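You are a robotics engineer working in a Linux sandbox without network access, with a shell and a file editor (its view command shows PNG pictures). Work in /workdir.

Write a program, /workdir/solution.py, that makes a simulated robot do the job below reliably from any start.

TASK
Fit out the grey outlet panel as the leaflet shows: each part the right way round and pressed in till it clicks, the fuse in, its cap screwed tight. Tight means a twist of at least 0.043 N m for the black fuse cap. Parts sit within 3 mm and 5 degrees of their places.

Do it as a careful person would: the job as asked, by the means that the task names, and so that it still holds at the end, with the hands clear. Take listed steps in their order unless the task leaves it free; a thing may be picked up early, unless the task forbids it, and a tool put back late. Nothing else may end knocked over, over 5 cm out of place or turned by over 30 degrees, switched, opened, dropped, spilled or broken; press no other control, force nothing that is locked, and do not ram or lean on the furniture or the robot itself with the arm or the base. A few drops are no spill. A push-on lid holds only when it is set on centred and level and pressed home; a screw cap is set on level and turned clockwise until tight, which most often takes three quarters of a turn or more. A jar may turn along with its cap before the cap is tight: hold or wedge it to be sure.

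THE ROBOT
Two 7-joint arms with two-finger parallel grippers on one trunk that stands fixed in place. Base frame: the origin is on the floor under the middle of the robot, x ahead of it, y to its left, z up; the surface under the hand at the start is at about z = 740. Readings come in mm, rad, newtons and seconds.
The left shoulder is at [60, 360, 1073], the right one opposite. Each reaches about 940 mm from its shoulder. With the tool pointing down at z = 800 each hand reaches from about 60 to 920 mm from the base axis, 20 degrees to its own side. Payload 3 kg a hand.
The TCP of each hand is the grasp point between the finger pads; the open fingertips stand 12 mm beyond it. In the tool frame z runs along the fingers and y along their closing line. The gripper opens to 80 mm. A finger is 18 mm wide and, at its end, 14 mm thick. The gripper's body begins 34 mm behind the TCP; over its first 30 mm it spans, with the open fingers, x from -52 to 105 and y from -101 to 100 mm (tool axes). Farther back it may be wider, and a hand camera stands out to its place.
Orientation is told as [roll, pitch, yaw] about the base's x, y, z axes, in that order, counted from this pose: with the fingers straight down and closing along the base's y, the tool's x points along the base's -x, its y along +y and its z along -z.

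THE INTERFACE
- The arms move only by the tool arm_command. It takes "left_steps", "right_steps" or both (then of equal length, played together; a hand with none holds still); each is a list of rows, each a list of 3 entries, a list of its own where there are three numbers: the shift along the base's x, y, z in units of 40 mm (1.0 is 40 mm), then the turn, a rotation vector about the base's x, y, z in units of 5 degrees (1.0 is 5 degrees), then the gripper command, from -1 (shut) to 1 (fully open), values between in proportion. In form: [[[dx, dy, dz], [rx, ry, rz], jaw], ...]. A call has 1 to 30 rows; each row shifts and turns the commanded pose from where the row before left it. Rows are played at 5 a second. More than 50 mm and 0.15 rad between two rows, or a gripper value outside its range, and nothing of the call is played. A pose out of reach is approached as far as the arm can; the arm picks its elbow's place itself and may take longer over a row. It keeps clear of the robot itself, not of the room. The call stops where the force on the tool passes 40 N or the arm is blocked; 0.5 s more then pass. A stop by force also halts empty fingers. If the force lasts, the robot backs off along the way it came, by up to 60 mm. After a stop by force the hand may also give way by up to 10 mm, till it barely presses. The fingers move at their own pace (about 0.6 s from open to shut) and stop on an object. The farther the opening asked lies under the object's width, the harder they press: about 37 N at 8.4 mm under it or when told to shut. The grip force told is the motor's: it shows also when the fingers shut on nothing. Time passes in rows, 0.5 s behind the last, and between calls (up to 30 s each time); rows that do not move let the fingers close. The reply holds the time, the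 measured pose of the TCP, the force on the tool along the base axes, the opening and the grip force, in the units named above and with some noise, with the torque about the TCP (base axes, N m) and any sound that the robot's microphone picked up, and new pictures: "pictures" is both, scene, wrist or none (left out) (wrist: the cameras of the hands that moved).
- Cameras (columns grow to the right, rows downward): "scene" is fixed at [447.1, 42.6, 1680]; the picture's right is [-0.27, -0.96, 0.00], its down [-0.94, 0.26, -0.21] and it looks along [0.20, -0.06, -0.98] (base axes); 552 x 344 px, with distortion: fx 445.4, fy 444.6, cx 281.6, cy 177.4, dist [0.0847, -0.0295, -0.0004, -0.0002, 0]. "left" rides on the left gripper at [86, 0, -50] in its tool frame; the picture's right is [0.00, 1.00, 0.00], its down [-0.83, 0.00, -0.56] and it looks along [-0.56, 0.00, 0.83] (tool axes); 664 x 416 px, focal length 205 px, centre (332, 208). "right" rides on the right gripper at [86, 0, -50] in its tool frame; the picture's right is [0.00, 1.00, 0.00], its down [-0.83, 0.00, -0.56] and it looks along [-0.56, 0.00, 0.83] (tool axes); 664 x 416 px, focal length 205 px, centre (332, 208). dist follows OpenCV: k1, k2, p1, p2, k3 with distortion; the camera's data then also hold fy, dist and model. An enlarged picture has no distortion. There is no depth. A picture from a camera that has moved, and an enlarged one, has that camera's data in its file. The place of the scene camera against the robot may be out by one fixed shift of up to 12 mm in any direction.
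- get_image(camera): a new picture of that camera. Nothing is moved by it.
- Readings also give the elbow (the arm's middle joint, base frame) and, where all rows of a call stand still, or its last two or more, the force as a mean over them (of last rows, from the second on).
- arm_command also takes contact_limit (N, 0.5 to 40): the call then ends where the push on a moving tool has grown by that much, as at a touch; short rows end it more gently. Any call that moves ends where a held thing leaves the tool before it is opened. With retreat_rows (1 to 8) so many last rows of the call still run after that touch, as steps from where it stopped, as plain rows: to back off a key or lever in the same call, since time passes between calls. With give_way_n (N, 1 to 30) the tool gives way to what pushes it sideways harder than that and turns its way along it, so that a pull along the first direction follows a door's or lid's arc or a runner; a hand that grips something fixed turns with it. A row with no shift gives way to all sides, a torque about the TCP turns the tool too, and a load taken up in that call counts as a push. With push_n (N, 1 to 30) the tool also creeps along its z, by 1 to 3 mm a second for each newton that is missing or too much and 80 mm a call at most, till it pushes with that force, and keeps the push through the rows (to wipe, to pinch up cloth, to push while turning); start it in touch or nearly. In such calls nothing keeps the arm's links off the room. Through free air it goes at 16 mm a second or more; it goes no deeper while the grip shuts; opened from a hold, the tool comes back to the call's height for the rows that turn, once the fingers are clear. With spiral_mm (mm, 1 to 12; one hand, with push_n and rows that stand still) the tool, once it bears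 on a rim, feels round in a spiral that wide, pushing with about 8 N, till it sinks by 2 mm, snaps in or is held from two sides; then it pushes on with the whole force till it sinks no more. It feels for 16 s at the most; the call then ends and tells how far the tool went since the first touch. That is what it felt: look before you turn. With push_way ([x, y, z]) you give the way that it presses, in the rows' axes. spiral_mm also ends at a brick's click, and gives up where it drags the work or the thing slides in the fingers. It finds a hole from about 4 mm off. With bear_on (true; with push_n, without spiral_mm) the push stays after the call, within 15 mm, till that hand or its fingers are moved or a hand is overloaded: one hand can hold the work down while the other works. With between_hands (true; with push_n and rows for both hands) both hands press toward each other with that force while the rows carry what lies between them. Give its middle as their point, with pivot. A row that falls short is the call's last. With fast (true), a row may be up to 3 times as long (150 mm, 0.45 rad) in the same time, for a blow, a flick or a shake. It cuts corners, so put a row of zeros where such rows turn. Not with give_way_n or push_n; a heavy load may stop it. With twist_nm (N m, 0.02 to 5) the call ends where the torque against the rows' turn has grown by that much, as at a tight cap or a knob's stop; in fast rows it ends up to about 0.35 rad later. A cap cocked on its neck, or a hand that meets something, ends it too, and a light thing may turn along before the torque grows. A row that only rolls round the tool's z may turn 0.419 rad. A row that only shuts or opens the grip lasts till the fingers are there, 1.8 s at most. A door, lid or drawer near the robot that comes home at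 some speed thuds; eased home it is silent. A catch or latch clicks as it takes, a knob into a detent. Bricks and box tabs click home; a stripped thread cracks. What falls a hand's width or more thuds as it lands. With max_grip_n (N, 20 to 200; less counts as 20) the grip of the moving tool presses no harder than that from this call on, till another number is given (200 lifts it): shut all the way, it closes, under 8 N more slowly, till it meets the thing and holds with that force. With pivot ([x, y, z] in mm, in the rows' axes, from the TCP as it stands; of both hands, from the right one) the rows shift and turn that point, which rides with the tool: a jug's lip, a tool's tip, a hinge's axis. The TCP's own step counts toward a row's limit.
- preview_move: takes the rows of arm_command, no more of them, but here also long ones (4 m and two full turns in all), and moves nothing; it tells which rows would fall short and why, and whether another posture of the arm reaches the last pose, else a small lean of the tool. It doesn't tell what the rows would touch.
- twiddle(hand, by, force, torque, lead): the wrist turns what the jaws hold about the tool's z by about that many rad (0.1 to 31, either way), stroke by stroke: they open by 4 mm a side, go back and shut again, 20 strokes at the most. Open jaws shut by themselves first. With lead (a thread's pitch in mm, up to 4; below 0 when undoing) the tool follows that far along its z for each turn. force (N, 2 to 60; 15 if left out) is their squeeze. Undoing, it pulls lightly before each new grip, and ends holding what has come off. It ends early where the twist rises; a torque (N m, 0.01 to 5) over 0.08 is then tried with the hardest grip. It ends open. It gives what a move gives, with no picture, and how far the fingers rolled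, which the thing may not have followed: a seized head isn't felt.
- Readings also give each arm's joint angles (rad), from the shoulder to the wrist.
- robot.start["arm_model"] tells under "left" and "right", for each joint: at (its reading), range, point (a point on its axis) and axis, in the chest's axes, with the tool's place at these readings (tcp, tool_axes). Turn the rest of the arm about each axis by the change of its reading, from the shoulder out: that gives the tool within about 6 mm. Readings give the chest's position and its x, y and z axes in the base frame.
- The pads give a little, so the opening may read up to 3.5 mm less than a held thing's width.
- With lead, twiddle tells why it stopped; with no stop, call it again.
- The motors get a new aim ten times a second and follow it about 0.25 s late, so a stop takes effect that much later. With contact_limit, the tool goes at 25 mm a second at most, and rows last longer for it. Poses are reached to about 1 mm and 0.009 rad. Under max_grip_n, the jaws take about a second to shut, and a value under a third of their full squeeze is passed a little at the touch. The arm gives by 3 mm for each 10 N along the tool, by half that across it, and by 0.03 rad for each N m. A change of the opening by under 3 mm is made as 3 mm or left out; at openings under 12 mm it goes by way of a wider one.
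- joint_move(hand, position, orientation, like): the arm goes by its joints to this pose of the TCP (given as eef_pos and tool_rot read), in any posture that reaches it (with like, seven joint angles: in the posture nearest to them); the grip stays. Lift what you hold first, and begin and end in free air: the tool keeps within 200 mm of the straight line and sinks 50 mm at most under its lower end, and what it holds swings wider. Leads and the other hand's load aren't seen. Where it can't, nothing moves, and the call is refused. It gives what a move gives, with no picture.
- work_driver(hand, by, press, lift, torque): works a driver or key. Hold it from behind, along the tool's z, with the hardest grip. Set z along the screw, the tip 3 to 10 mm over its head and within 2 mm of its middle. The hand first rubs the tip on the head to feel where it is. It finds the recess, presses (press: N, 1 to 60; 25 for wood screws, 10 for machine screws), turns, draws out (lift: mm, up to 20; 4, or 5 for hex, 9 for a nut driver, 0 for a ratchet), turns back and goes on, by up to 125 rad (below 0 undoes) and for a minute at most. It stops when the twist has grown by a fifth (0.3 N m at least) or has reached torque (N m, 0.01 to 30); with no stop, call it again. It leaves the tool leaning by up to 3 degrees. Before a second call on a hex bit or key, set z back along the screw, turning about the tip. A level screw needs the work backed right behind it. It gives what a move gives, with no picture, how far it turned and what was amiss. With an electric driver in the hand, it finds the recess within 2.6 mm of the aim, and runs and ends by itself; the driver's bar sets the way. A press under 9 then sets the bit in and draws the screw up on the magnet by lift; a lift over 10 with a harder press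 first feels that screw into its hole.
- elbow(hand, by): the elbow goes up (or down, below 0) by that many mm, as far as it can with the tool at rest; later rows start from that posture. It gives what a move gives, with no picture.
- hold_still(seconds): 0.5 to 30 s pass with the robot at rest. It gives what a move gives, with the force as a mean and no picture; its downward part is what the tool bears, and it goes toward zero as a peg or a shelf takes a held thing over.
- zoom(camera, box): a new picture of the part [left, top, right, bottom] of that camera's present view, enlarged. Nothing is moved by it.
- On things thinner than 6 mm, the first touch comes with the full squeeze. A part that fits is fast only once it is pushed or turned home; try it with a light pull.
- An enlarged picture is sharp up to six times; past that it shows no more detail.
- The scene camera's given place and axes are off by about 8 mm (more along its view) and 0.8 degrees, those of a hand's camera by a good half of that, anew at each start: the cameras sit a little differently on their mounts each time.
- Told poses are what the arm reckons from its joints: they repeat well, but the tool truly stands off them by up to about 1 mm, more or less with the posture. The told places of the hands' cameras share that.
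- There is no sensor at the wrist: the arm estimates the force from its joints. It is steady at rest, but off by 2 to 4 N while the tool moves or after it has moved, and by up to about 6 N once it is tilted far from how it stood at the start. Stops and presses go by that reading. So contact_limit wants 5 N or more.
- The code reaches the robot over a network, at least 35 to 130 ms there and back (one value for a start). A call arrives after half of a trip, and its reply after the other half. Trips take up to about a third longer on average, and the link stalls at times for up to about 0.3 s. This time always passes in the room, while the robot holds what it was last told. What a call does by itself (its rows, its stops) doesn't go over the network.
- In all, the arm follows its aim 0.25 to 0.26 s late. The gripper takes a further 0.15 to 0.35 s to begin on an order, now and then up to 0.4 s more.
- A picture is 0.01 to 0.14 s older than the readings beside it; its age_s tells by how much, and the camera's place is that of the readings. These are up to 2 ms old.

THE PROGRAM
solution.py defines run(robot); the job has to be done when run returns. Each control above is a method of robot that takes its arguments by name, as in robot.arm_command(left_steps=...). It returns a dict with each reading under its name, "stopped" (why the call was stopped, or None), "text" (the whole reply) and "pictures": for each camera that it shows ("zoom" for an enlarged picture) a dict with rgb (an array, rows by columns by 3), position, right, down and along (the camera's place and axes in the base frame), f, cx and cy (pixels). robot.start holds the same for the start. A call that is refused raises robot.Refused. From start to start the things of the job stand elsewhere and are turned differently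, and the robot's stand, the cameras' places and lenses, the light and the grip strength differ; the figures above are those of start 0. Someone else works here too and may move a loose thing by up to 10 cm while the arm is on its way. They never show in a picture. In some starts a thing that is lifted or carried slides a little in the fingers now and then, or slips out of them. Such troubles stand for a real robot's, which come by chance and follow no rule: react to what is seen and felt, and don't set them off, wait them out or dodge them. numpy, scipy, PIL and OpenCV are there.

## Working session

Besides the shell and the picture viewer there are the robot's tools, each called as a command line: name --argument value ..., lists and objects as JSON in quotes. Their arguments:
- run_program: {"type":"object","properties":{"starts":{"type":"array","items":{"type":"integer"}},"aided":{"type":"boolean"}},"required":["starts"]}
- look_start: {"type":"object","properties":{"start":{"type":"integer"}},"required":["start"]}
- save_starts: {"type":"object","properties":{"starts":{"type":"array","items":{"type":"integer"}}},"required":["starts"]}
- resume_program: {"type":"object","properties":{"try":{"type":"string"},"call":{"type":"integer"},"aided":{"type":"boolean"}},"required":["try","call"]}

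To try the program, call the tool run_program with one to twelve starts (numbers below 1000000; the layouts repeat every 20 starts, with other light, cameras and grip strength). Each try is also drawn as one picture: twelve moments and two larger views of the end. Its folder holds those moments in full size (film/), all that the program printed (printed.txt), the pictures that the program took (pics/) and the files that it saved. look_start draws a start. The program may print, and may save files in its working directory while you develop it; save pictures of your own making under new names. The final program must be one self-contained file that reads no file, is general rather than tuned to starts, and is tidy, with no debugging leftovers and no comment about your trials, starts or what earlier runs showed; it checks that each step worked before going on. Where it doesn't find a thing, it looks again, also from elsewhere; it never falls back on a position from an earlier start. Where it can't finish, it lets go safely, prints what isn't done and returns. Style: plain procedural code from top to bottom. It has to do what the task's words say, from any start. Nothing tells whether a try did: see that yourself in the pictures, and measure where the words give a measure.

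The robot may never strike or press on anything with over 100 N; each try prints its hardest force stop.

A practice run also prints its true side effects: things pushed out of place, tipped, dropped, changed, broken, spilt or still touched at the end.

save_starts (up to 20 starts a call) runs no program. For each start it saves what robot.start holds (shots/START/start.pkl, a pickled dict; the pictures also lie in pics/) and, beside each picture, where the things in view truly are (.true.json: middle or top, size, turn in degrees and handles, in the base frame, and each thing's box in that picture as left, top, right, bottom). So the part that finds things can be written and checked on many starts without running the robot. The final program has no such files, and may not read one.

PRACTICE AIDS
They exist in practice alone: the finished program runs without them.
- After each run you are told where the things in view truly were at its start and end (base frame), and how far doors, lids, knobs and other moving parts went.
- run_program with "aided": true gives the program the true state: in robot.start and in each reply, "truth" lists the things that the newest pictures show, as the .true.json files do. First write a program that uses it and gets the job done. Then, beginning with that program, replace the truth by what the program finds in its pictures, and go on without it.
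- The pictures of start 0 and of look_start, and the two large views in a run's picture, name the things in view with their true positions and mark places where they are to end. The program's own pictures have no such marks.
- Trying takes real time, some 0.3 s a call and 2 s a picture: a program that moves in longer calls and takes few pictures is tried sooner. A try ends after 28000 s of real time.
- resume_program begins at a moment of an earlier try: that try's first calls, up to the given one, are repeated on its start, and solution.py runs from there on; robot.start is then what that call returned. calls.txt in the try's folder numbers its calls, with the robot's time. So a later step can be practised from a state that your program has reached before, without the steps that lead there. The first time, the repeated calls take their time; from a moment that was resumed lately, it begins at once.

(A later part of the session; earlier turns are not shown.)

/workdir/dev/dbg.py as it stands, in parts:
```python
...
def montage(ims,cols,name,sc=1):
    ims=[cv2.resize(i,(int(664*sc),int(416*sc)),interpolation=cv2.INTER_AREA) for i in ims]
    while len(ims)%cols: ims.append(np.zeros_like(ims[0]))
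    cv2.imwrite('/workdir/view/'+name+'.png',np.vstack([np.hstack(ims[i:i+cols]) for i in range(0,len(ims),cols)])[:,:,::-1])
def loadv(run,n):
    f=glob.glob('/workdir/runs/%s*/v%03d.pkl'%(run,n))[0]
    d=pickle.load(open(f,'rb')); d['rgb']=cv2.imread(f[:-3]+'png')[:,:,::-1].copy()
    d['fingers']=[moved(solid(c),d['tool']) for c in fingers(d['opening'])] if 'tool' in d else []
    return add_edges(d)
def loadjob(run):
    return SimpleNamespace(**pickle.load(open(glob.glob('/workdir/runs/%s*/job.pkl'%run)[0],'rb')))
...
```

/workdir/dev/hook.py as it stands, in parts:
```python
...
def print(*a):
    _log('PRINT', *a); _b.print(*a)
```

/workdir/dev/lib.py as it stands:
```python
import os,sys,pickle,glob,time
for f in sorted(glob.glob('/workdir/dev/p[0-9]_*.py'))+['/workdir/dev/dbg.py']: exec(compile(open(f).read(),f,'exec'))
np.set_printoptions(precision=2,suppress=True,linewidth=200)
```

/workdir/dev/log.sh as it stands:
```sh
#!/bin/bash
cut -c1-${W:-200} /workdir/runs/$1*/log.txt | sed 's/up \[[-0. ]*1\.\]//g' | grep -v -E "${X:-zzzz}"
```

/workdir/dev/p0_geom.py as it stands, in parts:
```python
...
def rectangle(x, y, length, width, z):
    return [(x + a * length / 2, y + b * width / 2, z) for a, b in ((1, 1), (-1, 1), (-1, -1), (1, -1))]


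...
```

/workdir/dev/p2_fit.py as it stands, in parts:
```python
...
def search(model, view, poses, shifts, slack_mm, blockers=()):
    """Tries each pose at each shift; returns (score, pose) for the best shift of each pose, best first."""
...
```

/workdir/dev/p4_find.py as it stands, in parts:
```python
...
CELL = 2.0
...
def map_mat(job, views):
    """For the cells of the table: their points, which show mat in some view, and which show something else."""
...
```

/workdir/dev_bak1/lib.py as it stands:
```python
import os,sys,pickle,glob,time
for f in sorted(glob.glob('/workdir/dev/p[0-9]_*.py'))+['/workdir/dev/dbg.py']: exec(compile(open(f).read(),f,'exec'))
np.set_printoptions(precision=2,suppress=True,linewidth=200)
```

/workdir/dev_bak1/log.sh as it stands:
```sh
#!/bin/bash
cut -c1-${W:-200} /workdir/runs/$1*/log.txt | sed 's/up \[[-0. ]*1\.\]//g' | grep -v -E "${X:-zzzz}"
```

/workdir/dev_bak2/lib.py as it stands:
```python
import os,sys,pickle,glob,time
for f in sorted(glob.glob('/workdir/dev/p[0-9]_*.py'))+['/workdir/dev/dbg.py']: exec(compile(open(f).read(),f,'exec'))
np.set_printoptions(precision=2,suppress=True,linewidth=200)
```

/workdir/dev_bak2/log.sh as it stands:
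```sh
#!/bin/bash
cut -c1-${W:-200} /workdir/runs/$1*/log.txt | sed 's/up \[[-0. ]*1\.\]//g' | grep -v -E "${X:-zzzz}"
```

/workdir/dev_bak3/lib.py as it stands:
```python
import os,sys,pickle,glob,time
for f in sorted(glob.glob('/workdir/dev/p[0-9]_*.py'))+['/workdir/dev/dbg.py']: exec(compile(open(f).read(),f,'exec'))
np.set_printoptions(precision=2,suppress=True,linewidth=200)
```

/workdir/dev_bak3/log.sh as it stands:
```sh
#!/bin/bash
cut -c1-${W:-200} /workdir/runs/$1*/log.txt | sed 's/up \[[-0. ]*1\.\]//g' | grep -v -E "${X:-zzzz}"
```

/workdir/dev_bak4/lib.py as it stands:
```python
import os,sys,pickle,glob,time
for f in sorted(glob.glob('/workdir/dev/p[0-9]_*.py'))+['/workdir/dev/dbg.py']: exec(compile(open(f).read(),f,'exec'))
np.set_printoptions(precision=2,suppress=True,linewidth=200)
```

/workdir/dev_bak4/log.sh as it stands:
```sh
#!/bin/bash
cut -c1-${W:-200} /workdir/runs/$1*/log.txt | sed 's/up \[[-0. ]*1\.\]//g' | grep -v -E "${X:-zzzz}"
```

run_program --starts '[49,50,54,57,46,47,48,51,52,53,55,56]'

```text
start 49: the program ran to its end; ended at 636 s after 315 calls; force stops 0; side effects: none; picture: runs/049_start49/film.png
truly, at the start (base frame, mm): white cartridge fuse middle [675.0, -262.0, 760.0], turned 90.0 degrees; black mains outlet middle [708.0, 246.0, 752.0], turned -46.0 degrees; black mains outlet middle [814.0, 187.0, 752.0], turned 76.0 degrees; grey usb module middle [726.0, -95.0, 752.0], turned -17.0 degrees; red rocker middle [539.0, 36.0, 754.0], turned -147.0 degrees; black fuse socket middle [719.0, -194.0, 749.0], turned -27.0 degrees; black fuse cap middle [547.0, -202.0, 748.0], turned -163.0 degrees; grey outlet panel middle [630.0, -20.0, 775.0], turned -90.0 degrees
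truly, at the end (base frame, mm): black mains outlet middle [613.0, -18.0, 768.0], turned -90.0 degrees; black mains outlet middle [647.0, -18.0, 768.0], turned -90.0 degrees; grey usb module middle [630.0, 32.0, 768.0], turned -90.0 degrees; red rocker middle [644.0, -69.0, 771.0], turned -90.0 degrees; black fuse socket middle [609.0, -69.0, 768.0], turned -2.0 degrees; black fuse cap middle [609.0, -69.0, 788.0], turned 122.0 degrees
The fuse cap: the fuse cap is no longer where it was seen
The panel is fitted out.

start 50: the program ran to its end; ended at 633 s after 293 calls; force stops 0; side effects: none; picture: runs/049_start50/film.png
truly, at the start (base frame, mm): white cartridge fuse middle [625.0, -262.0, 760.0], turned 90.0 degrees; black mains outlet middle [700.0, 90.0, 752.0], turned 101.0 degrees; black mains outlet middle [717.0, 159.0, 752.0], turned -61.0 degrees; grey usb module middle [452.0, 25.0, 752.0], turned 113.0 degrees; red rocker middle [454.0, -109.0, 754.0], turned 122.0 degrees; black fuse socket middle [522.0, -257.0, 749.0], turned -152.0 degrees; black fuse cap middle [428.0, -254.0, 748.0], turned -136.0 degrees; grey outlet panel middle [580.0, -20.0, 775.0], turned -90.0 degrees; leaflet middle [873.0, -105.0, 873.0], turned -94.0 degrees
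truly, at the end (base frame, mm): white cartridge fuse middle [559.0, -69.0, 776.0], turned -68.0 degrees; black mains outlet middle [597.0, -17.0, 768.0], turned -90.0 degrees; black mains outlet middle [563.0, -17.0, 768.0], turned -90.0 degrees; grey usb module middle [580.0, 33.0, 768.0], turned -89.0 degrees; red rocker middle [594.0, -68.0, 771.0], turned -90.0 degrees; black fuse socket middle [559.0, -68.0, 768.0], turned 0.0 degrees; black fuse cap middle [559.0, -68.0, 788.0], turned 122.0 degrees
The panel is fitted out.

start 54: the program ran to its end; ended at 586 s after 294 calls; force stops 0; side effects: none; picture: runs/049_start54/film.png
truly, at the start (base frame, mm): white cartridge fuse middle [625.0, -262.0, 760.0], turned 90.0 degrees; black mains outlet middle [699.0, 148.0, 752.0], turned -96.0 degrees; black mains outlet middle [582.0, 205.0, 752.0], turned -164.0 degrees; grey usb module middle [665.0, 282.0, 752.0], turned -7.0 degrees; red rocker middle [409.0, -291.0, 754.0], turned 33.0 degrees; black fuse socket middle [720.0, -92.0, 749.0], turned -45.0 degrees; black fuse cap middle [570.0, -251.0, 748.0], turned -93.0 degrees; grey outlet panel middle [580.0, -20.0, 775.0], turned -90.0 degrees; leaflet middle [894.0, 48.0, 873.0], turned -84.0 degrees
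truly, at the end (base frame, mm): white cartridge fuse middle [559.0, -69.0, 776.0], turned 132.0 degrees; black mains outlet middle [597.0, -18.0, 768.0], turned -90.0 degrees; black mains outlet middle [563.0, -18.0, 768.0], turned -90.0 degrees; grey usb module middle [580.0, 32.0, 768.0], turned -90.0 degrees; red rocker middle [594.0, -69.0, 771.0], turned -90.0 degrees; black fuse socket middle [559.0, -69.0, 768.0], turned 4.0 degrees; black fuse cap middle [559.0, -69.0, 788.0], turned -123.0 degrees
The panel is fitted out.

start 57: the program ran to its end; ended at 599 s after 293 calls; force stops 0; side effects: none; picture: runs/049_start57/film.png
truly, at the start (base frame, mm): white cartridge fuse middle [675.0, -212.0, 760.0], turned 90.0 degrees; black mains outlet middle [762.0, 150.0, 752.0], turned -74.0 degrees; black mains outlet middle [543.0, 146.0, 752.0], turned 14.0 degrees; grey usb module middle [543.0, 90.0, 752.0], turned 172.0 degrees; red rocker middle [554.0, -313.0, 754.0], turned 139.0 degrees; black fuse socket middle [771.0, 79.0, 749.0], turned 125.0 degrees; black fuse cap middle [617.0, -112.0, 748.0], turned 116.0 degrees; grey outlet panel middle [630.0, 30.0, 775.0], turned -90.0 degrees; leaflet middle [942.0, 20.0, 873.0], turned -96.0 degrees
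truly, at the end (base frame, mm): white cartridge fuse middle [609.0, -19.0, 776.0], turned 89.0 degrees; black mains outlet middle [613.0, 32.0, 768.0], turned -90.0 degrees; black mains outlet middle [647.0, 32.0, 768.0], turned -90.0 degrees; grey usb module middle [630.0, 82.0, 768.0], turned -90.0 degrees; red rocker middle [644.0, -19.0, 771.0], turned -90.0 degrees; black fuse socket middle [609.0, -19.0, 768.0], turned 0.0 degrees; black fuse cap middle [609.0, -19.0, 788.0], turned 89.0 degrees
The panel is fitted out.

start 46: the program ran to its end; ended at 651 s after 327 calls; force stops 0; side effects: none; picture: runs/049_start46/film.png
truly, at the start (base frame, mm): white cartridge fuse middle [675.0, -212.0, 760.0], turned 90.0 degrees; black mains outlet middle [677.0, 184.0, 752.0], turned -36.0 degrees; black mains outlet middle [688.0, 314.0, 752.0], turned -13.0 degrees; grey usb module middle [488.0, 132.0, 752.0], turned 2.0 degrees; red rocker middle [718.0, 1.0, 754.0], turned 25.0 degrees; black fuse socket middle [478.0, -11.0, 749.0], turned -19.0 degrees; black fuse cap middle [513.0, -178.0, 748.0], turned 33.0 degrees; grey outlet panel middle [630.0, 30.0, 775.0], turned -90.0 degrees; leaflet middle [914.0, 3.0, 873.0], turned -89.0 degrees
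truly, at the end (base frame, mm): white cartridge fuse middle [608.0, -19.0, 776.0], turned 90.0 degrees; black mains outlet middle [647.0, 32.0, 768.0], turned -90.0 degrees; black mains outlet middle [613.0, 32.0, 768.0], turned -90.0 degrees; grey usb module middle [630.0, 82.0, 768.0], turned -90.0 degrees; red rocker middle [644.0, -19.0, 771.0], turned -90.0 degrees; black fuse socket middle [609.0, -19.0, 768.0], turned 2.0 degrees; black fuse cap middle [609.0, -19.0, 788.0], turned 5.0 degrees
The rocker: the rocker is no longer where it was seen
The panel is fitted out.

start 47: the program ran to its end; ended at 588 s after 293 calls; force stops 0; side effects: none; picture: runs/049_start47/film.png
truly, at the start (base frame, mm): white cartridge fuse middle [675.0, -212.0, 760.0], turned 90.0 degrees; black mains outlet middle [747.0, 157.0, 752.0], turned -123.0 degrees; black mains outlet middle [680.0, 294.0, 752.0], turned 13.0 degrees; grey usb module middle [732.0, 47.0, 752.0], turned -56.0 degrees; red rocker middle [595.0, -342.0, 754.0], turned 142.0 degrees; black fuse socket middle [459.0, -200.0, 749.0], turned -132.0 degrees; black fuse cap middle [646.0, -106.0, 748.0], turned 68.0 degrees; grey outlet panel middle [630.0, 30.0, 775.0], turned -90.0 degrees
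truly, at the end (base frame, mm): white cartridge fuse middle [609.0, -19.0, 776.0], turned -23.0 degrees; black mains outlet middle [647.0, 32.0, 768.0], turned -90.0 degrees; black mains outlet middle [613.0, 32.0, 768.0], turned -90.0 degrees; grey usb module middle [630.0, 82.0, 768.0], turned -90.0 degrees; red rocker middle [644.0, -19.0, 771.0], turned -90.0 degrees; black fuse socket middle [609.0, -19.0, 768.0], turned 0.0 degrees; black fuse cap middle [609.0, -19.0, 788.0], turned 26.0 degrees
The panel is fitted out.

start 48: the program ran to its end; ended at 648 s after 317 calls; force stops 0; side effects: none; picture: runs/049_start48/film.png
truly, at the start (base frame, mm): white cartridge fuse middle [675.0, -212.0, 760.0], turned 90.0 degrees; black mains outlet middle [768.0, 243.0, 752.0], turned 14.0 degrees; black mains outlet middle [649.0, 259.0, 752.0], turned -148.0 degrees; grey usb module middle [724.0, -24.0, 752.0], turned 49.0 degrees; red rocker middle [841.0, -258.0, 754.0], turned 24.0 degrees; black fuse socket middle [753.0, 139.0, 749.0], turned 111.0 degrees; black fuse cap middle [505.0, -104.0, 748.0], turned -87.0 degrees; grey outlet panel middle [630.0, 30.0, 775.0], turned -90.0 degrees
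truly, at the end (base frame, mm): white cartridge fuse middle [609.0, -19.0, 776.0], turned 121.0 degrees; black mains outlet middle [613.0, 32.0, 768.0], turned -90.0 degrees; black mains outlet middle [647.0, 32.0, 768.0], turned -90.0 degrees; grey usb module middle [630.0, 82.0, 768.0], turned -90.0 degrees; red rocker middle [644.0, -19.0, 771.0], turned -90.0 degrees; black fuse socket middle [609.0, -19.0, 768.0], turned 3.0 degrees; black fuse cap middle [609.0, -19.0, 788.0], turned 124.0 degrees
The panel is fitted out.

start 51: the program ran to its end; ended at 617 s after 319 calls; force stops 0; side effects: none; picture: runs/049_start51/film.png
truly, at the start (base frame, mm): white cartridge fuse middle [675.0, -312.0, 760.0], turned 90.0 degrees; black mains outlet middle [597.0, 129.0, 752.0], turned 171.0 degrees; black mains outlet middle [670.0, 214.0, 752.0], turned -86.0 degrees; grey usb module middle [671.0, 120.0, 752.0], turned -143.0 degrees; red rocker middle [538.0, -56.0, 754.0], turned 65.0 degrees; black fuse socket middle [603.0, -280.0, 749.0], turned -163.0 degrees; black fuse cap middle [561.0, -199.0, 748.0], turned -52.0 degrees; grey outlet panel middle [630.0, -70.0, 775.0], turned -90.0 degrees
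truly, at the end (base frame, mm): black mains outlet middle [647.0, -68.0, 768.0], turned -90.0 degrees; black mains outlet middle [613.0, -68.0, 768.0], turned -90.0 degrees; grey usb module middle [630.0, -18.0, 768.0], turned -90.0 degrees; red rocker middle [644.0, -119.0, 771.0], turned -90.0 degrees; black fuse socket middle [609.0, -119.0, 768.0], turned 2.0 degrees; black fuse cap middle [609.0, -119.0, 788.0], turned -54.0 degrees
The fuse cap: the fingers stopped at 0 mm, not on the fuse cap
The panel is fitted out.

start 52: the program ran to its end; ended at 565 s after 290 calls; force stops 0; side effects: none; picture: runs/049_start52/film.png
truly, at the start (base frame, mm): white cartridge fuse middle [675.0, -312.0, 760.0], turned 90.0 degrees; black mains outlet middle [667.0, 162.0, 752.0], turned -90.0 degrees; black mains outlet middle [568.0, 226.0, 752.0], turned -151.0 degrees; grey usb module middle [730.0, 130.0, 752.0], turned 67.0 degrees; red rocker middle [494.0, -94.0, 754.0], turned 22.0 degrees; black fuse socket middle [628.0, 81.0, 749.0], turned 67.0 degrees; black fuse cap middle [546.0, -273.0, 748.0], turned 26.0 degrees; grey outlet panel middle [630.0, -70.0, 775.0], turned -90.0 degrees; leaflet middle [936.0, -92.0, 873.0], turned -82.0 degrees
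truly, at the end (base frame, mm): white cartridge fuse middle [609.0, -119.0, 776.0], turned 85.0 degrees; black mains outlet middle [647.0, -68.0, 768.0], turned -90.0 degrees; black mains outlet middle [613.0, -68.0, 768.0], turned -90.0 degrees; grey usb module middle [630.0, -18.0, 768.0], turned -90.0 degrees; red rocker middle [644.0, -119.0, 771.0], turned -90.0 degrees; black fuse socket middle [609.0, -119.0, 768.0], turned 1.0 degrees; black fuse cap middle [609.0, -119.0, 788.0], turned 24.0 degrees
The panel is fitted out.

start 53: the program ran to its end; ended at 575 s after 290 calls; force stops 0; side effects: none; picture: runs/049_start53/film.png
truly, at the start (base frame, mm): white cartridge fuse middle [675.0, -212.0, 760.0], turned 90.0 degrees; black mains outlet middle [641.0, 186.0, 752.0], turned -49.0 degrees; black mains outlet middle [654.0, 257.0, 752.0], turned -109.0 degrees; grey usb module middle [521.0, 250.0, 752.0], turned -96.0 degrees; red rocker middle [704.0, 16.0, 754.0], turned 176.0 degrees; black fuse socket middle [483.0, -212.0, 749.0], turned 125.0 degrees; black fuse cap middle [555.0, -131.0, 748.0], turned 41.0 degrees; grey outlet panel middle [630.0, 30.0, 775.0], turned -90.0 degrees; leaflet middle [896.0, 49.0, 873.0], turned -86.0 degrees
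truly, at the end (base frame, mm): white cartridge fuse middle [609.0, -19.0, 776.0], turned -45.0 degrees; black mains outlet middle [647.0, 32.0, 768.0], turned -90.0 degrees; black mains outlet middle [613.0, 32.0, 768.0], turned -90.0 degrees; grey usb module middle [630.0, 82.0, 768.0], turned -90.0 degrees; red rocker middle [644.0, -19.0, 771.0], turned -90.0 degrees; black fuse socket middle [609.0, -19.0, 768.0], turned 3.0 degrees; black fuse cap middle [609.0, -19.0, 788.0], turned -50.0 degrees
The panel is fitted out.

start 55: the program ran to its end; ended at 605 s after 295 calls; force stops 0; side effects: none; picture: runs/049_start55/film.png
truly, at the start (base frame, mm): white cartridge fuse middle [625.0, -212.0, 760.0], turned 90.0 degrees; black mains outlet middle [614.0, 192.0, 752.0], turned -154.0 degrees; black mains outlet middle [730.0, 322.0, 752.0], turned 85.0 degrees; grey usb module middle [667.0, 276.0, 752.0], turned 34.0 degrees; red rocker middle [498.0, -143.0, 754.0], turned 140.0 degrees; black fuse socket middle [447.0, -40.0, 749.0], turned -102.0 degrees; black fuse cap middle [473.0, -96.0, 748.0], turned 12.0 degrees; grey outlet panel middle [580.0, 30.0, 775.0], turned -90.0 degrees; leaflet middle [882.0, 10.0, 873.0], turned -83.0 degrees
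truly, at the end (base frame, mm): white cartridge fuse middle [559.0, -19.0, 776.0], turned -60.0 degrees; black mains outlet middle [597.0, 32.0, 768.0], turned -90.0 degrees; black mains outlet middle [563.0, 32.0, 768.0], turned -90.0 degrees; grey usb module middle [580.0, 82.0, 768.0], turned -90.0 degrees; red rocker middle [594.0, -19.0, 771.0], turned -90.0 degrees; black fuse socket middle [559.0, -19.0, 768.0], turned -2.0 degrees; black fuse cap middle [559.0, -19.0, 788.0], turned -31.0 degrees
The panel is fitted out.

start 56: the program ran to its end; ended at 661 s after 325 calls; force stops 0; side effects: none; picture: runs/049_start56/film.png
truly, at the start (base frame, mm): white cartridge fuse middle [675.0, -212.0, 760.0], turned 90.0 degrees; black mains outlet middle [638.0, 240.0, 752.0], turned -22.0 degrees; black mains outlet middle [750.0, 369.0, 752.0], turned 163.0 degrees; grey usb module middle [770.0, 56.0, 752.0], turned 155.0 degrees; red rocker middle [516.0, 112.0, 754.0], turned 15.0 degrees; black fuse socket middle [544.0, 50.0, 749.0], turned 17.0 degrees; black fuse cap middle [501.0, -54.0, 748.0], turned 165.0 degrees; grey outlet panel middle [630.0, 30.0, 775.0], turned -90.0 degrees
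truly, at the end (base frame, mm): white cartridge fuse middle [609.0, -19.0, 776.0], turned 91.0 degrees; black mains outlet middle [647.0, 32.0, 768.0], turned -90.0 degrees; black mains outlet middle [613.0, 32.0, 768.0], turned -90.0 degrees; grey usb module middle [630.0, 82.0, 768.0], turned -90.0 degrees; red rocker middle [644.0, -19.0, 771.0], turned -90.0 degrees; black fuse socket middle [609.0, -19.0, 768.0], turned 3.0 degrees; black fuse cap middle [609.0, -19.0, 788.0], turned 165.0 degrees
The USB module: the USB module is no longer where it was seen
The panel is fitted out.
```

```bash
cd /workdir && for s in 46 47 48 49 50 51 52 53 54 55 56 57; do echo == $s; W=150 dev/log.sh 049_start$s | grep -E "identify|TROUBLE|locate|REFUSED|WRIST" | awk '{$1="";$2="";print}' | cut -c1-130; done
```

```text
== 46
  96.5 v22] identify [691. 317. 740.] 7 9 0.89 mains outlet (687.2 314.3 760.7 yaw 77.1 )
  100.8 v23] identify [679. 186. 740.] 7 9 0.86 mains outlet (676.5 184.5 760.7 yaw 53.9 up [-0. 0.01 1. ])
  105.3 v24] identify [488. 134. 740.] 6 9 0.90 USB module (486.8 133.4 760.8 yaw 92.1 )
  109.8 v25] identify [718. 1. 740.] 5 9 0.85 rocker (717.9 2.1 759.8 yaw 115.2 )
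  119.8 v26] identify [477. -11. 740.] 10 9 0.96 fuse socket (470.6 -7.6 750.0 yaw 119.7 up [-0.94 0.31 0.11])
  124.2 v27] identify [ 512. -178. 740.] 7 9 0.77 fuse cap (513.6 -177.3 740.2 yaw -1.5 )
  128.2 v28] identify [ 676. -189. 740.] 4 9 0.98 fuse block (675.2 -189.4 741.2 yaw 0.0 )
  279.6 v51] TROUBLE in look_again the rocker is no longer where it was seen ['(717.0 2.0 824.5 yaw 25.2 up [ 0. -0.01 1. ]) open 
  321.2 v60] identify [787. -34. 740.] 7 9 0.81 rocker (788.4 -34.5 759.5 yaw 121.6 )
  340.5 v62] WRIST right [0.979, 0.403, -0.347, 2.553, 0.157, 0.026, 0.51] (468.0 -109.7 792.8 yaw 0.1 up [-0.22 -0.01 0.97]) open
== 47
  94.0 v22] identify [682. 296. 740.] 7 9 0.97 mains outlet (679.2 293.5 760.7 yaw 102.9 )
  98.0 v23] identify [749. 157. 740.] 7 9 0.89 mains outlet (746.0 156.0 760.9 yaw -32.5 )
  101.9 v24] identify [735. 48. 740.] 6 9 0.84 USB module (731.5 46.6 760.9 yaw 34.5 )
  111.7 v25] identify [ 646. -106. 740.] 5 9 0.73 fuse cap (646.9 -105.1 739.6 yaw 0.1 )
  115.0 v26] identify [ 676. -191. 740.] 4 9 0.98 fuse block (675.3 -189.1 739.9 yaw 0.1 up [-0.01 0. 1. ])
  119.4 v27] identify [ 458. -201. 740.] 10 9 0.95 fuse socket (463.8 -192.5 749.2 yaw 5.8 up [0.67 0.74 0.11])
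  125.2 v28] identify [ 597. -347. 740.] 7 9 0.69 rocker (595.5 -341.4 759.0 yaw -128.2 )
  125.2 v28] identify [ 597. -347. 740.] 29 17 0.70 rocker (595.5 -341.4 759.1 yaw -128.2 )
== 48
  98.6 v22] identify [650. 261. 740.] 7 9 0.93 mains outlet (648.0 259.4 760.5 yaw -57.6 )
  102.8 v23] identify [771. 244. 740.] 7 9 0.97 mains outlet (767.6 242.6 760.2 yaw 104.1 )
  106.7 v24] identify [755. 140. 740.] 6 9 0.89 fuse socket (755.1 131.9 749.7 yaw -111.1 up [ 0.36 -0.93 0.11])
  117.0 v25] identify [724. -24. 740.] 5 9 0.80 USB module (722.0 -23.7 760.2 yaw 138.8 )
  121.5 v26] identify [ 504. -104. 740.] 4 9 0.89 fuse cap (503.6 -103.9 740.6 yaw 1.6 )
  125.5 v27] identify [ 676. -190. 740.] 11 9 0.98 fuse block (673.7 -189.5 740.6 yaw -0.0 )
  131.4 v28] identify [ 845. -261. 740.] 7 9 0.71 rocker (840.0 -257.8 759.6 yaw 114.2 )
  309.8 v52] WRIST right [0.017, 0.33, 0.469, 2.639, 0.428, 0.115, -1.536] (439.6 -153.0 792.6 yaw 90.0 up [-0.01 -0.22 0.98]) ope
== 49
  94.9 v22] identify [712. 250. 740.] 7 9 0.93 mains outlet (707.9 247.0 760.7 yaw 44.2 )
  99.5 v23] identify [820. 188. 740.] 7 9 0.85 mains outlet (814.1 187.4 760.8 yaw 166.3 )
  105.0 v24] identify [541. 36. 740.] 6 9 0.75 rocker (539.9 36.6 759.9 yaw -57.3 )
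  114.6 v25] identify [731. -97. 740.] 5 9 0.86 USB module (726.8 -95.0 760.0 yaw 72.6 )
  118.5 v26] identify [ 547. -203. 740.] 10 9 0.79 fuse cap (547.1 -201.7 739.8 yaw -1.0 )
  122.3 v27] identify [ 684. -234. 740.] 7 9 0.98 fuse block (675.5 -239.6 739.9 yaw -0.0 )
  125.8 v28] identify [ 720. -195. 740.] 3 9 0.92 fuse socket (712.4 -190.5 749.4 yaw 111.3 up [-0.89 0.45 0.11])
  449.8 v76] TROUBLE in look_again the fuse cap is no longer where it was seen ['(380.0 419.9 1029.8 yaw -0.1 ) open 50.5 F [-1.4
  488.8 v85] identify [ 488. -131. 740.] 3 9 0.82 fuse cap (488.1 -130.8 739.8 yaw -0.4 )
== 50
  99.6 v22] identify [722. 159. 740.] 7 9 0.91 mains outlet (716.9 158.8 760.7 yaw 28.9 )
  103.3 v23] identify [705. 90. 740.] 7 9 0.87 mains outlet (700.2 89.5 760.7 yaw -169.1 )
  108.0 v24] identify [453. 24. 740.] 6 9 0.84 USB module (451.7 24.9 760.7 yaw -156.7 )
  116.8 v25] identify [ 455. -111. 740.] 5 9 0.76 rocker (455.1 -109.1 759.0 yaw -147.9 )
  120.8 v26] identify [ 625. -241. 740.] 10 9 0.99 fuse block (626.4 -240.1 739.6 yaw -0.0 up [-0.01 0. 1. ])
  125.2 v27] identify [ 429. -256. 740.] 6 9 0.80 fuse cap (428.9 -254.0 740.4 yaw -0.6 )
  128.3 v28] identify [ 522. -261. 740.] 3 9 0.96 fuse socket (530.2 -254.0 749.5 yaw -14.2 up [0.88 0.46 0.11])
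  133.2 v29] identify [ 241. -585. 740.] 29 9 0.11 fuse cap (230.9 -584.7 749.0 yaw 0.3 up [ 0. -1. -0.])
  133.2 v29] identify [ 241. -585. 740.] 29 27 0.09 USB module (225.6 -604.8 751.4 yaw 178.1 up [0.03 0.99 0.11])
== 51
  97.3 v22] identify [672. 217. 740.] 7 9 0.94 mains outlet (669.5 214.7 760.6 yaw 3.8 )
  101.2 v23] identify [598. 130. 740.] 7 9 0.92 mains outlet (597.3 129.7 760.9 yaw -98.7 )
  105.0 v24] identify [672. 121. 740.] 6 9 0.87 USB module (671.2 120.0 760.5 yaw -52.6 )
  113.9 v25] identify [540. -57. 740.] 5 9 0.76 rocker (536.6 -56.0 760.4 yaw 155.5 )
  117.8 v26] identify [ 561. -199. 740.] 10 9 0.86 fuse cap (559.6 -198.4 740.5 yaw -1.2 )
  121.3 v27] identify [ 603. -281. 740.] 7 9 0.95 fuse socket (609.1 -277.4 750.1 yaw -24.9 up [0.95 0.29 0.11])
  124.9 v28] identify [ 677. -292. 740.] 4 9 0.98 fuse block (673.8 -290.0 740.5 yaw 0.1 )
  439.8 v75] TROUBLE in close_on the fingers stopped at 0 mm, not on the fuse cap ['(379.9 419.8 1030.2 yaw 0.1 ) open 50.4 F [-1.
  479.9 v84] identify [ 534. -125. 740.] 3 9 0.85 fuse cap (532.4 -125.5 740.4 yaw -0.0 )
== 52
  96.0 v22] identify [569. 228. 740.] 7 9 0.85 mains outlet (568.0 226.5 760.4 yaw -60.8 up [ 0. -0.01 1. ])
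  100.1 v23] identify [670. 163. 740.] 7 9 0.89 mains outlet (667.0 162.8 760.5 yaw -0.4 )
  104.0 v24] identify [733. 131. 740.] 6 9 0.90 USB module (730.0 130.7 760.5 yaw 156.9 )
  107.9 v25] identify [629. 81. 740.] 5 9 0.90 fuse socket (625.3 73.8 749.6 yaw -156.0 up [-0.39 -0.91 0.11])
  117.2 v26] identify [493. -94. 740.] 4 9 0.83 rocker (493.6 -95.3 758.4 yaw 111.6 up [-0. 0.01 1. ])
  120.8 v27] identify [ 547. -275. 740.] 7 9 0.80 fuse cap (544.9 -274.1 740.5 yaw 1.6 )
  124.3 v28] identify [ 676. -293. 740.] 4 9 0.98 fuse block (673.8 -291.1 739.5 yaw -0.1 )
== 53
  98.5 v22] identify [656. 258. 740.] 7 9 0.97 mains outlet (654.2 257.2 760.5 yaw -18.9 )
  102.7 v23] identify [522. 252. 740.] 7 9 0.93 USB module (520.5 251.0 760.3 yaw -5.8 )
  107.2 v24] identify [643. 188. 740.] 6 9 0.90 mains outlet (640.2 186.6 760.5 yaw 40.7 )
  111.6 v25] identify [706. 16. 740.] 5 9 0.86 rocker (703.8 16.2 759.8 yaw -93.9 )
  120.5 v26] identify [ 554. -132. 740.] 10 9 0.85 fuse cap (553.9 -130.9 739.4 yaw 1.5 )
  124.6 v27] identify [ 676. -191. 740.] 7 9 0.98 fuse block (674.1 -190.6 740.1 yaw -0.0 )
  128.9 v28] identify [ 483. -214. 740.] 3 9 0.92 fuse socket (487.6 -219.7 748.7 yaw -97.4 up [ 0.56 -0.82 0.11])
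== 54
  98.8 v22] identify [667. 287. 740.] 7 9 0.88 USB module (664.8 281.8 760.7 yaw 82.6 )
  102.7 v23] identify [583. 206. 740.] 6 9 0.88 mains outlet (582.2 204.6 760.5 yaw -74.5 )
  106.8 v24] identify [701. 149. 740.] 6 9 0.94 mains outlet (698.9 147.5 760.6 yaw -6.2 )
  116.2 v25] identify [721. -92. 740.] 5 9 0.91 fuse socket (713.5 -85.3 749.0 yaw 93.1 up [-0.71 0.7 0.11])
  120.2 v26] identify [ 625. -241. 740.] 4 9 0.98 fuse block (624.9 -238.7 739.9 yaw 0.3 up [-0.01 -0. 1. ])
  123.6 v27] identify [ 570. -251. 740.] 10 9 0.87 fuse cap (570.0 -250.5 740.0 yaw 2.0 )
  129.1 v28] identify [ 408. -294. 740.] 7 9 0.81 rocker (409.5 -289.8 758.7 yaw 123.2 )
== 55
  100.2 v22] identify [733. 325. 740.] 7 9 0.98 mains outlet (729.9 322.8 760.3 yaw 174.6 )
  103.9 v23] identify [669. 279. 740.] 7 9 0.92 USB module (666.8 276.1 760.0 yaw 123.8 )
  108.0 v24] identify [615. 193. 740.] 6 9 0.94 mains outlet (613.9 192.7 760.2 yaw -64.0 )
  116.9 v25] identify [448. -40. 740.] 5 9 0.95 fuse socket (448.2 -33.0 749.5 yaw 34.8 up [0.21 0.97 0.11])
  120.6 v26] identify [473. -96. 740.] 4 9 0.81 fuse cap (472.6 -96.4 740.0 yaw -1.3 )
  123.9 v27] identify [ 498. -145. 740.] 11 9 0.77 rocker (497.3 -143.8 759.1 yaw -129.6 )
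  130.2 v28] identify [ 626. -191. 740.] 4 9 0.99 fuse block (624.3 -190.7 739.9 yaw 0.0 )
== 56
  100.8 v22] identify [754. 374. 740.] 7 9 0.89 mains outlet (749.6 370.5 760.4 yaw -106.9 )
  105.0 v23] identify [639. 241. 740.] 7 9 0.82 mains outlet (637.5 240.8 760.3 yaw 67.6 )
  109.3 v24] identify [516. 112. 740.] 6 9 0.83 rocker (516.0 113.2 759.7 yaw 105.7 )
  113.8 v25] identify [775. 58. 740.] 5 9 0.89 USB module (769.7 57.1 760.3 yaw -114.6 )
  118.2 v26] identify [545. 50. 740.] 10 9 0.95 fuse socket (536.1 48.4 749.6 yaw 154.9 up [-0.95 -0.29 0.11])
  127.7 v27] identify [500. -55. 740.] 7 9 0.78 fuse cap (499.2 -54.3 740.2 yaw 0.5 )
  132.0 v28] identify [ 677. -190. 740.] 4 9 0.98 fuse block (674.0 -189.8 739.8 yaw 0.0 )
  242.2 v44] TROUBLE in look_again the USB module is no longer where it was seen ['(769.2 59.0 825.4 yaw 155.2 ) open 40.8 F [-1.4
  288.7 v53] identify [789. 148. 740.] 6 9 0.86 USB module (785.7 147.6 760.4 yaw -120.7 )
  310.6 v55] WRIST left [0.127, 0.429, 0.403, 2.587, 0.11, 0.07, -1.194] (430.5 110.9 769.2 yaw -90.2 up [0.01 0.19 0.98]) open 27
== 57
  102.5 v22] identify [767. 150. 740.] 7 9 0.89 mains outlet (761.2 149.7 760.8 yaw 15.5 )
  107.0 v23] identify [544. 145. 740.] 7 9 0.96 mains outlet (542.5 145.1 760.5 yaw 104.0 up [-0.01 0. 1. ])
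  110.7 v24] identify [546. 94. 740.] 6 9 0.87 USB module (542.3 89.6 760.9 yaw -97.6 )
  114.4 v25] identify [546. 113. 740.] 5 9 0.20 fuse block (549.9 119.0 739.3 yaw 0.4 )
  114.4 v25] identify [546. 113. 740.] 29 15 0.14 mains outlet (545.3 98.0 758.9 yaw 172.5 )
  126.6 v26] identify [773. 80. 740.] 5 9 0.98 fuse socket (775.3 72.4 749.1 yaw -95.9 up [ 0.58 -0.81 0.11])
  136.0 v27] identify [ 617. -114. 740.] 4 9 0.80 fuse cap (617.4 -113.2 740.0 yaw -1.4 )
  139.5 v28] identify [ 677. -191. 740.] 11 9 0.98 fuse block (675.3 -190.3 739.4 yaw 0.0 )
  145.3 v29] identify [ 555. -318. 740.] 7 9 0.76 rocker (554.8 -313.9 758.6 yaw -130.7 )
```

```bash
cd /workdir && for s in 46 47 48 49 50 51 52 53 54 55 56 57; do echo -n "$s: "; W=260 dev/log.sh 049_start$s | grep -E "give_way|height|STEP" | python3 -c "
import sys,re
last=None;o=[]
for l in sys.stdin:
    if 'STEP' in l: last=None
    m=re.search(r\"push_n': (\d+).*F \[(.*)\]\",l)
    if m: last=m.group(1)
    m=re.search(r'height (.*) (\S+) (\S+)$',l.strip())
    if m: o.append('%s:%s/%s'%(m.group(1)[:6],last,m.group(2)))
print(' '.join(o))
"; done; W=220 dev/log.sh 049_start51 | sed -n '/STEP 5/,$p'
```

```text
46: mains :12/-0.05 mains :19/-0.17 USB mo:19/-0.06 rocker:None/None rocker:19/-0.53 fuse s:22/-0.14 fuse:None/-0.29 fuse c:None/-0.21
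47: mains :22/-0.11 mains :22/-0.12 USB mo:19/0.01 rocker:16/-0.15 fuse s:22/-0.13 fuse:None/-0.28 fuse c:None/-0.18
48: mains :22/-0.17 mains :22/0.03 USB mo:22/-0.12 rocker:22/-0.01 fuse s:25/-0.11 fuse:None/0.5 fuse c:None/-0.08
49: mains :16/-0.21 mains :19/-0.02 USB mo:22/0.23 rocker:12/-0.19 fuse s:12/-0.14 fuse:None/-0.16 fuse c:None/None fuse c:None/-0.2
50: mains :19/0.18 mains :12/0.04 USB mo:16/-0.0 rocker:22/-0.17 fuse s:19/-0.01 fuse:None/-0.31 fuse c:None/-0.22
51: mains :19/-0.06 mains :19/-0.02 USB mo:19/-0.11 rocker:19/-0.06 fuse s:19/-0.09 fuse:None/-0.19 fuse c:None/None fuse c:None/-0.32
52: mains :19/-0.17 mains :19/0.03 USB mo:22/-0.1 rocker:19/-0.47 fuse s:19/-0.1 fuse:None/-0.74 fuse c:None/-0.26
53: mains :19/-0.15 mains :19/0.04 USB mo:22/-0.04 rocker:19/-0.52 fuse s:12/-0.19 fuse:None/-0.22 fuse c:None/-0.03
54: mains :22/-0.07 mains :22/-0.05 USB mo:22/-0.05 rocker:22/-0.22 fuse s:22/0.0 fuse:None/-0.77 fuse c:None/-0.21
55: mains :22/-0.09 mains :22/-0.15 USB mo:22/-0.05 rocker:16/-0.22 fuse s:19/-0.07 fuse:None/-0.59 fuse c:None/-0.18
56: mains :12/-0.02 mains :19/-0.04 USB mo:None/None USB mo:12/0.07 rocker:19/-0.53 fuse s:19/-0.11 fuse:None/-0.15 fuse c:None/-0.18
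57: mains :19/-0.15 mains :25/0.04 USB mo:22/0.3 rocker:19/-0.22 fuse s:12/0.04 fuse:None/-0.02 fuse c:None/-0.12
[ 373 384.9 v66] STEP 5 fuse call 231
[ 376 391.6 v66] unwound left [0.696, -0.967, -0.833, 2.751, -0.696, 1.248, 0.389] [0.236, -0.726, -0.419, 2.793, -0.316, 1.052, 0.077]
[ 376 391.6 v67] grasp fuse right fit (673.7 -312.0 778.5 yaw 135.1 ) open 21 gap 9.9 reach 69
[ 379 396.8 v68] fuse 0.94 (673.3 -311.2 744.5 yaw 0.2 up [ 0.02 -0.02  1.  ])
[ 379 396.8 v68] again 0.94 (673.3 -311.2 744.5 yaw 0.2 up [ 0.02 -0.02  1.  ]) was (673.6 -312.0 744.5 yaw 0.1 up [ 0.01 -0.    1.  ])
[ 381 399.8 v68] creep left 1.3 off [ 0.3  -0.15 -1.26] (674.2 -312.0 799.2 yaw 135.5 ) open 20.8 F [ 0.8 -0.8  0.9]
[ 383 404.2 v68] closed (674.5 -311.6 778.0 yaw 135.5 ) open 5.6 F [ 0.3 -0.8  0.9] grip (1.2 -0.0 -33.4 yaw -135.3 up [-0.03  0.    1.  ])
[ 385 405.7 v69] grip 0.99 (-1.3 -0.3 -32.9 yaw -135.4 up [-0.02  0.01  1.  ])
[ 389 410.8 v70] grip 0.99 (-1.3 -0.2 -32.9 yaw -135.4 up [-0.02  0.01  1.  ])
[ 390 410.8 v71] panel 0.91 right (628.9 -70.7 776.9 yaw 0.1 )
[ 396 418.3 v71] inserted (609.6 -118.7 801.1 yaw -0.0 up [ 0.02 -0.    1.  ]) open 5.6 F [0.  0.  1.4] part-seat [-0.12  0.56  7.29]
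[ 400 423.2 v72] panel 0.89 right (629.0 -70.6 776.6 yaw 0.0 )
[ 401 423.2 v73] height fuse -0.19 0.91
[ 401 423.2 v73] STEP 6 fuse cap call 255
[ 404 429.2 v73] unwound right [0.682, -0.955, -0.82, 2.754, -0.682, 1.243, 0.386] [0.236, -0.726, -0.421, 2.793, -0.318, 1.051, 0.072]
[ 405 429.2 v74] grasp fuse cap right fit (559.6 -198.4 760.5 yaw 13.8 ) open 33 gap 11.4 reach 106
[ 407 433.1 v75] again 0.79 (559.6 -198.4 740.6 yaw -1.6 ) was (559.6 -198.4 740.5 yaw -1.2 )
[ 410 439.8 v75] TROUBLE in close_on the fingers stopped at 0 mm, not on the fuse cap ['(379.9 419.8 1030.2 yaw 0.1 ) open 50.4 F [-1.   0.  -0.7]', '(560.4 -198.3 760.4 yaw 13.0 ) open 0.0 F
[ 410 439.8 v75] PRINT The fuse cap: the fingers stopped at 0 mm, not on the fuse cap
[ 416 449.5 v76] panel 0.89 right (629.0 -70.4 776.8 yaw 0.1 )
[ 417 449.5 v77] height fuse cap None 0.21
[ 430 474.8 v83] leaflet [[837.0, -282.0, 740.0], [1030.0, -292.0, 1005.0], [1030.0, -292.0, 740.0], [859.0, 138.0, 740.0], [1052.0, 128.0, 1005.0], [1052.0, 128.0, 740.0]]
[ 435 479.9 v84] identify [ 534. -125.  740.] 3 9 0.85 fuse cap (532.4 -125.5 740.4 yaw -0.0 )
[ 436 479.9 v84] grasp fuse cap right fit (532.4 -125.5 760.4 yaw -0.0 ) open 33 gap 20.5 reach 84
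[ 437 482.4 v85] again 0.87 (532.0 -125.9 740.8 yaw -1.7 ) was (532.4 -125.5 740.4 yaw -0.0 )
[ 440 488.9 v85] closed (532.7 -125.8 761.4 yaw -1.9 ) open 16.8 F [-0.7  0.4  1.5] grip (-0.6 -0.0 -20.5 yaw -0.2 )
[ 442 490.5 v86] grip 0.81 (-0.2 -0.1 -20.6 yaw -0.3 up [0.02 0.02 1.  ])
[ 444 492.9 v87] grip 0.94 (-0.2 -0.1 -20.6 yaw -0.3 up [0.02 0.02 1.  ])
[ 445 492.9 v88] panel 0.87 right (628.9 -70.4 776.6 yaw 0.1 )
[ 450 498.9 v88] inserted (607.8 -119.3 803.3 yaw -0.0 up [-0.02 -0.02  1.  ]) open 16.8 F [0.2 0.9 1.4] part-seat [-0.05  0.14  3.12]
[ 518 572.8 v88]    reply None ['fingers rolled: 17.628', 'strokes: 7']
[ 537 595.2 v88]    reply the twist at the wrist rose to the torque asked for ['fingers rolled: 1.117', 'strokes: 3', 'stopped: the twist at the wrist rose to the torque asked for']
[ 546 607.0 v88]    reply the twist at the wrist rose to the torque asked for ['fingers rolled: 0.035', 'strokes: 2', 'stopped: the twist at the wrist rose to the torque asked for']
[ 549 611.2 v89] panel 0.92 right (628.7 -70.2 776.3 yaw 0.4 )
[ 550 611.2 v90] height fuse cap -0.32 0.76
[ 552 617.1 v90] PRINT The panel is fitted out.
```

```bash
cd /workdir && python3 - <<'EOF'
exec(open('/workdir/dev/lib.py').read())
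montage([loadv('049_start50',n)['rgb'] for n in (4,5,6,29)],2,'m')
EOF
```

```text
(no output)
```

View /workdir/view/m.png

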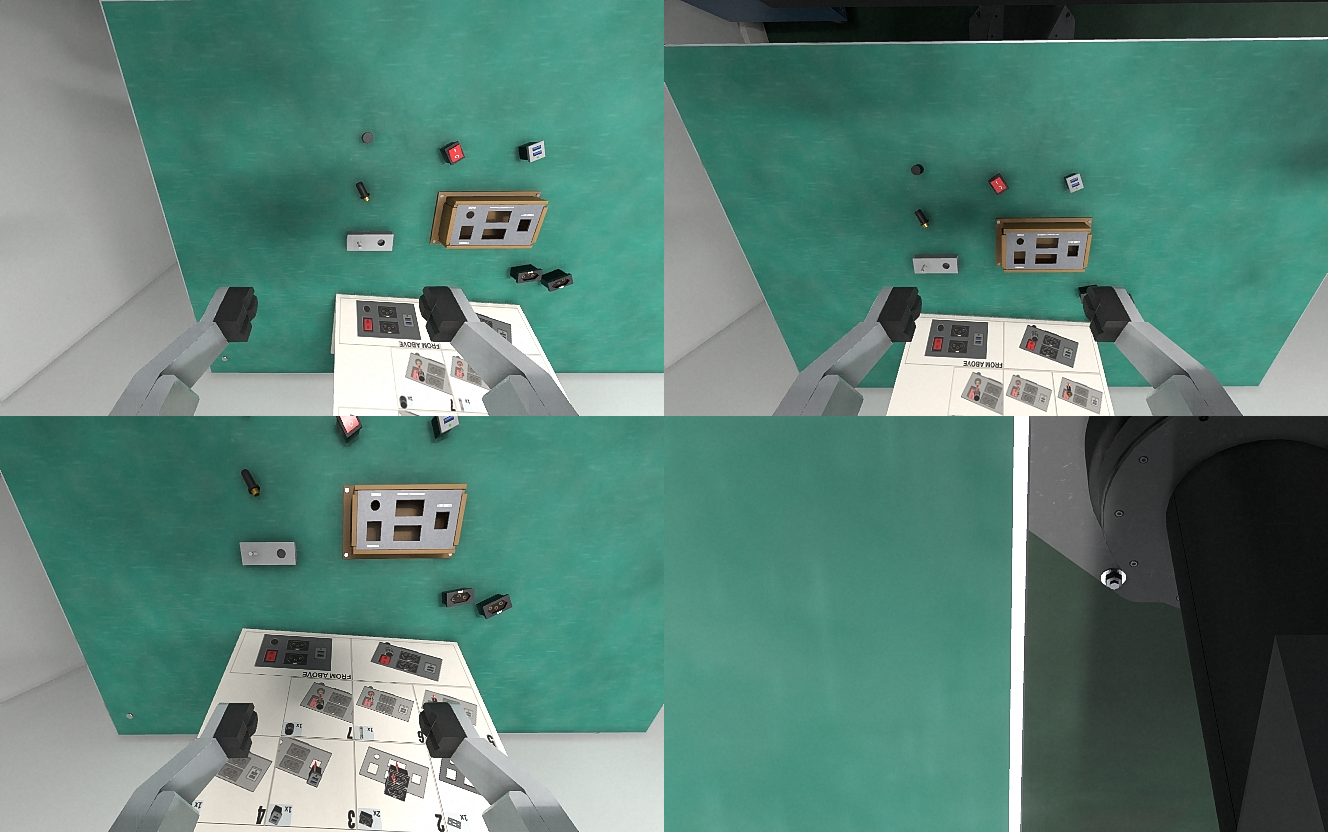

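```bash
cd /workdir && python3 - <<'EOF'
exec(open('/workdir/dev/lib.py').read())
CELLS = np.stack(np.meshgrid(np.arange(100, 1300, CELL), np.arange(-900, 900, CELL), indexing="ij"), axis=-1)
ims=[]
for s in (46,47,48,49,50,51,52,53,54,55,56,57):
    run='049_start%d'%s
    job=loadjob(run); views=[loadv(run,n) for n in range(1,7)]
    pts,free,cov=map_mat(job,views)
    im=np.zeros(free.shape+(3,),np.uint8); im[free]=(0,160,0); im[sum(cov)>=2]=(255,255,255); im[(sum(cov)==1)]=(120,120,120)
    cv2.rectangle(im,(int((-640+900)/2),int((200-100)/2)),(int((640+900)/2),int((1100-100)/2)),(255,0,0),2)
    ims.append(im[::-1,::-1].copy())
    rows=np.flatnonzero(free[:,350:550].mean(axis=1)>0.6); cols=np.flatnonzero(free[100:250].mean(axis=0)>0.6)
    print(s,'x',100+2*rows.min(),100+2*rows.max(),'y',-900+2*cols.min(),-900+2*cols.max(), job.shoulders)
montage(ims,4,'m',0.5)
EOF
```

```text
46 x 290 810 y -588 650 {'left': array([  59.9,  360. , 1072.9]), 'right': array([  59.9, -360. , 1072.9])}
47 x 292 812 y -588 648 {'left': array([  60. ,  359.9, 1072.9]), 'right': array([  60. , -360.1, 1072.9])}
48 x 292 836 y -588 648 {'left': array([  60.1,  359.9, 1073. ]), 'right': array([  60.1, -360.1, 1073. ])}
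49 x 292 788 y -638 600 {'left': array([  60. ,  359.8, 1072.8]), 'right': array([  60. , -360.2, 1072.8])}
50 x 242 776 y -640 598 {'left': array([  59.8,  360. , 1073.1]), 'right': array([  59.8, -360. , 1073.1])}
51 x 292 848 y -688 550 {'left': array([  60.1,  360.2, 1073. ]), 'right': array([  60.1, -359.8, 1073. ])}
52 x 294 826 y -688 550 {'left': array([  60.1,  360.1, 1072.9]), 'right': array([  60.1, -359.9, 1072.9])}
53 x 292 794 y -590 650 {'left': array([  59.9,  360.1, 1073.2]), 'right': array([  59.9, -359.9, 1073.2])}
54 x 242 792 y -636 598 {'left': array([  60.1,  360. , 1073. ]), 'right': array([  60.1, -360. , 1073. ])}
55 x 242 776 y -590 648 {'left': array([  60. ,  360.1, 1073. ]), 'right': array([  60. , -359.9, 1073. ])}
56 x 292 830 y -590 648 {'left': array([  59.9,  360. , 1073. ]), 'right': array([  59.9, -360. , 1073. ])}
57 x 292 834 y -590 648 {'left': array([  59.9,  360. , 1073.3]), 'right': array([  59.9, -360. , 1073.3])}
```

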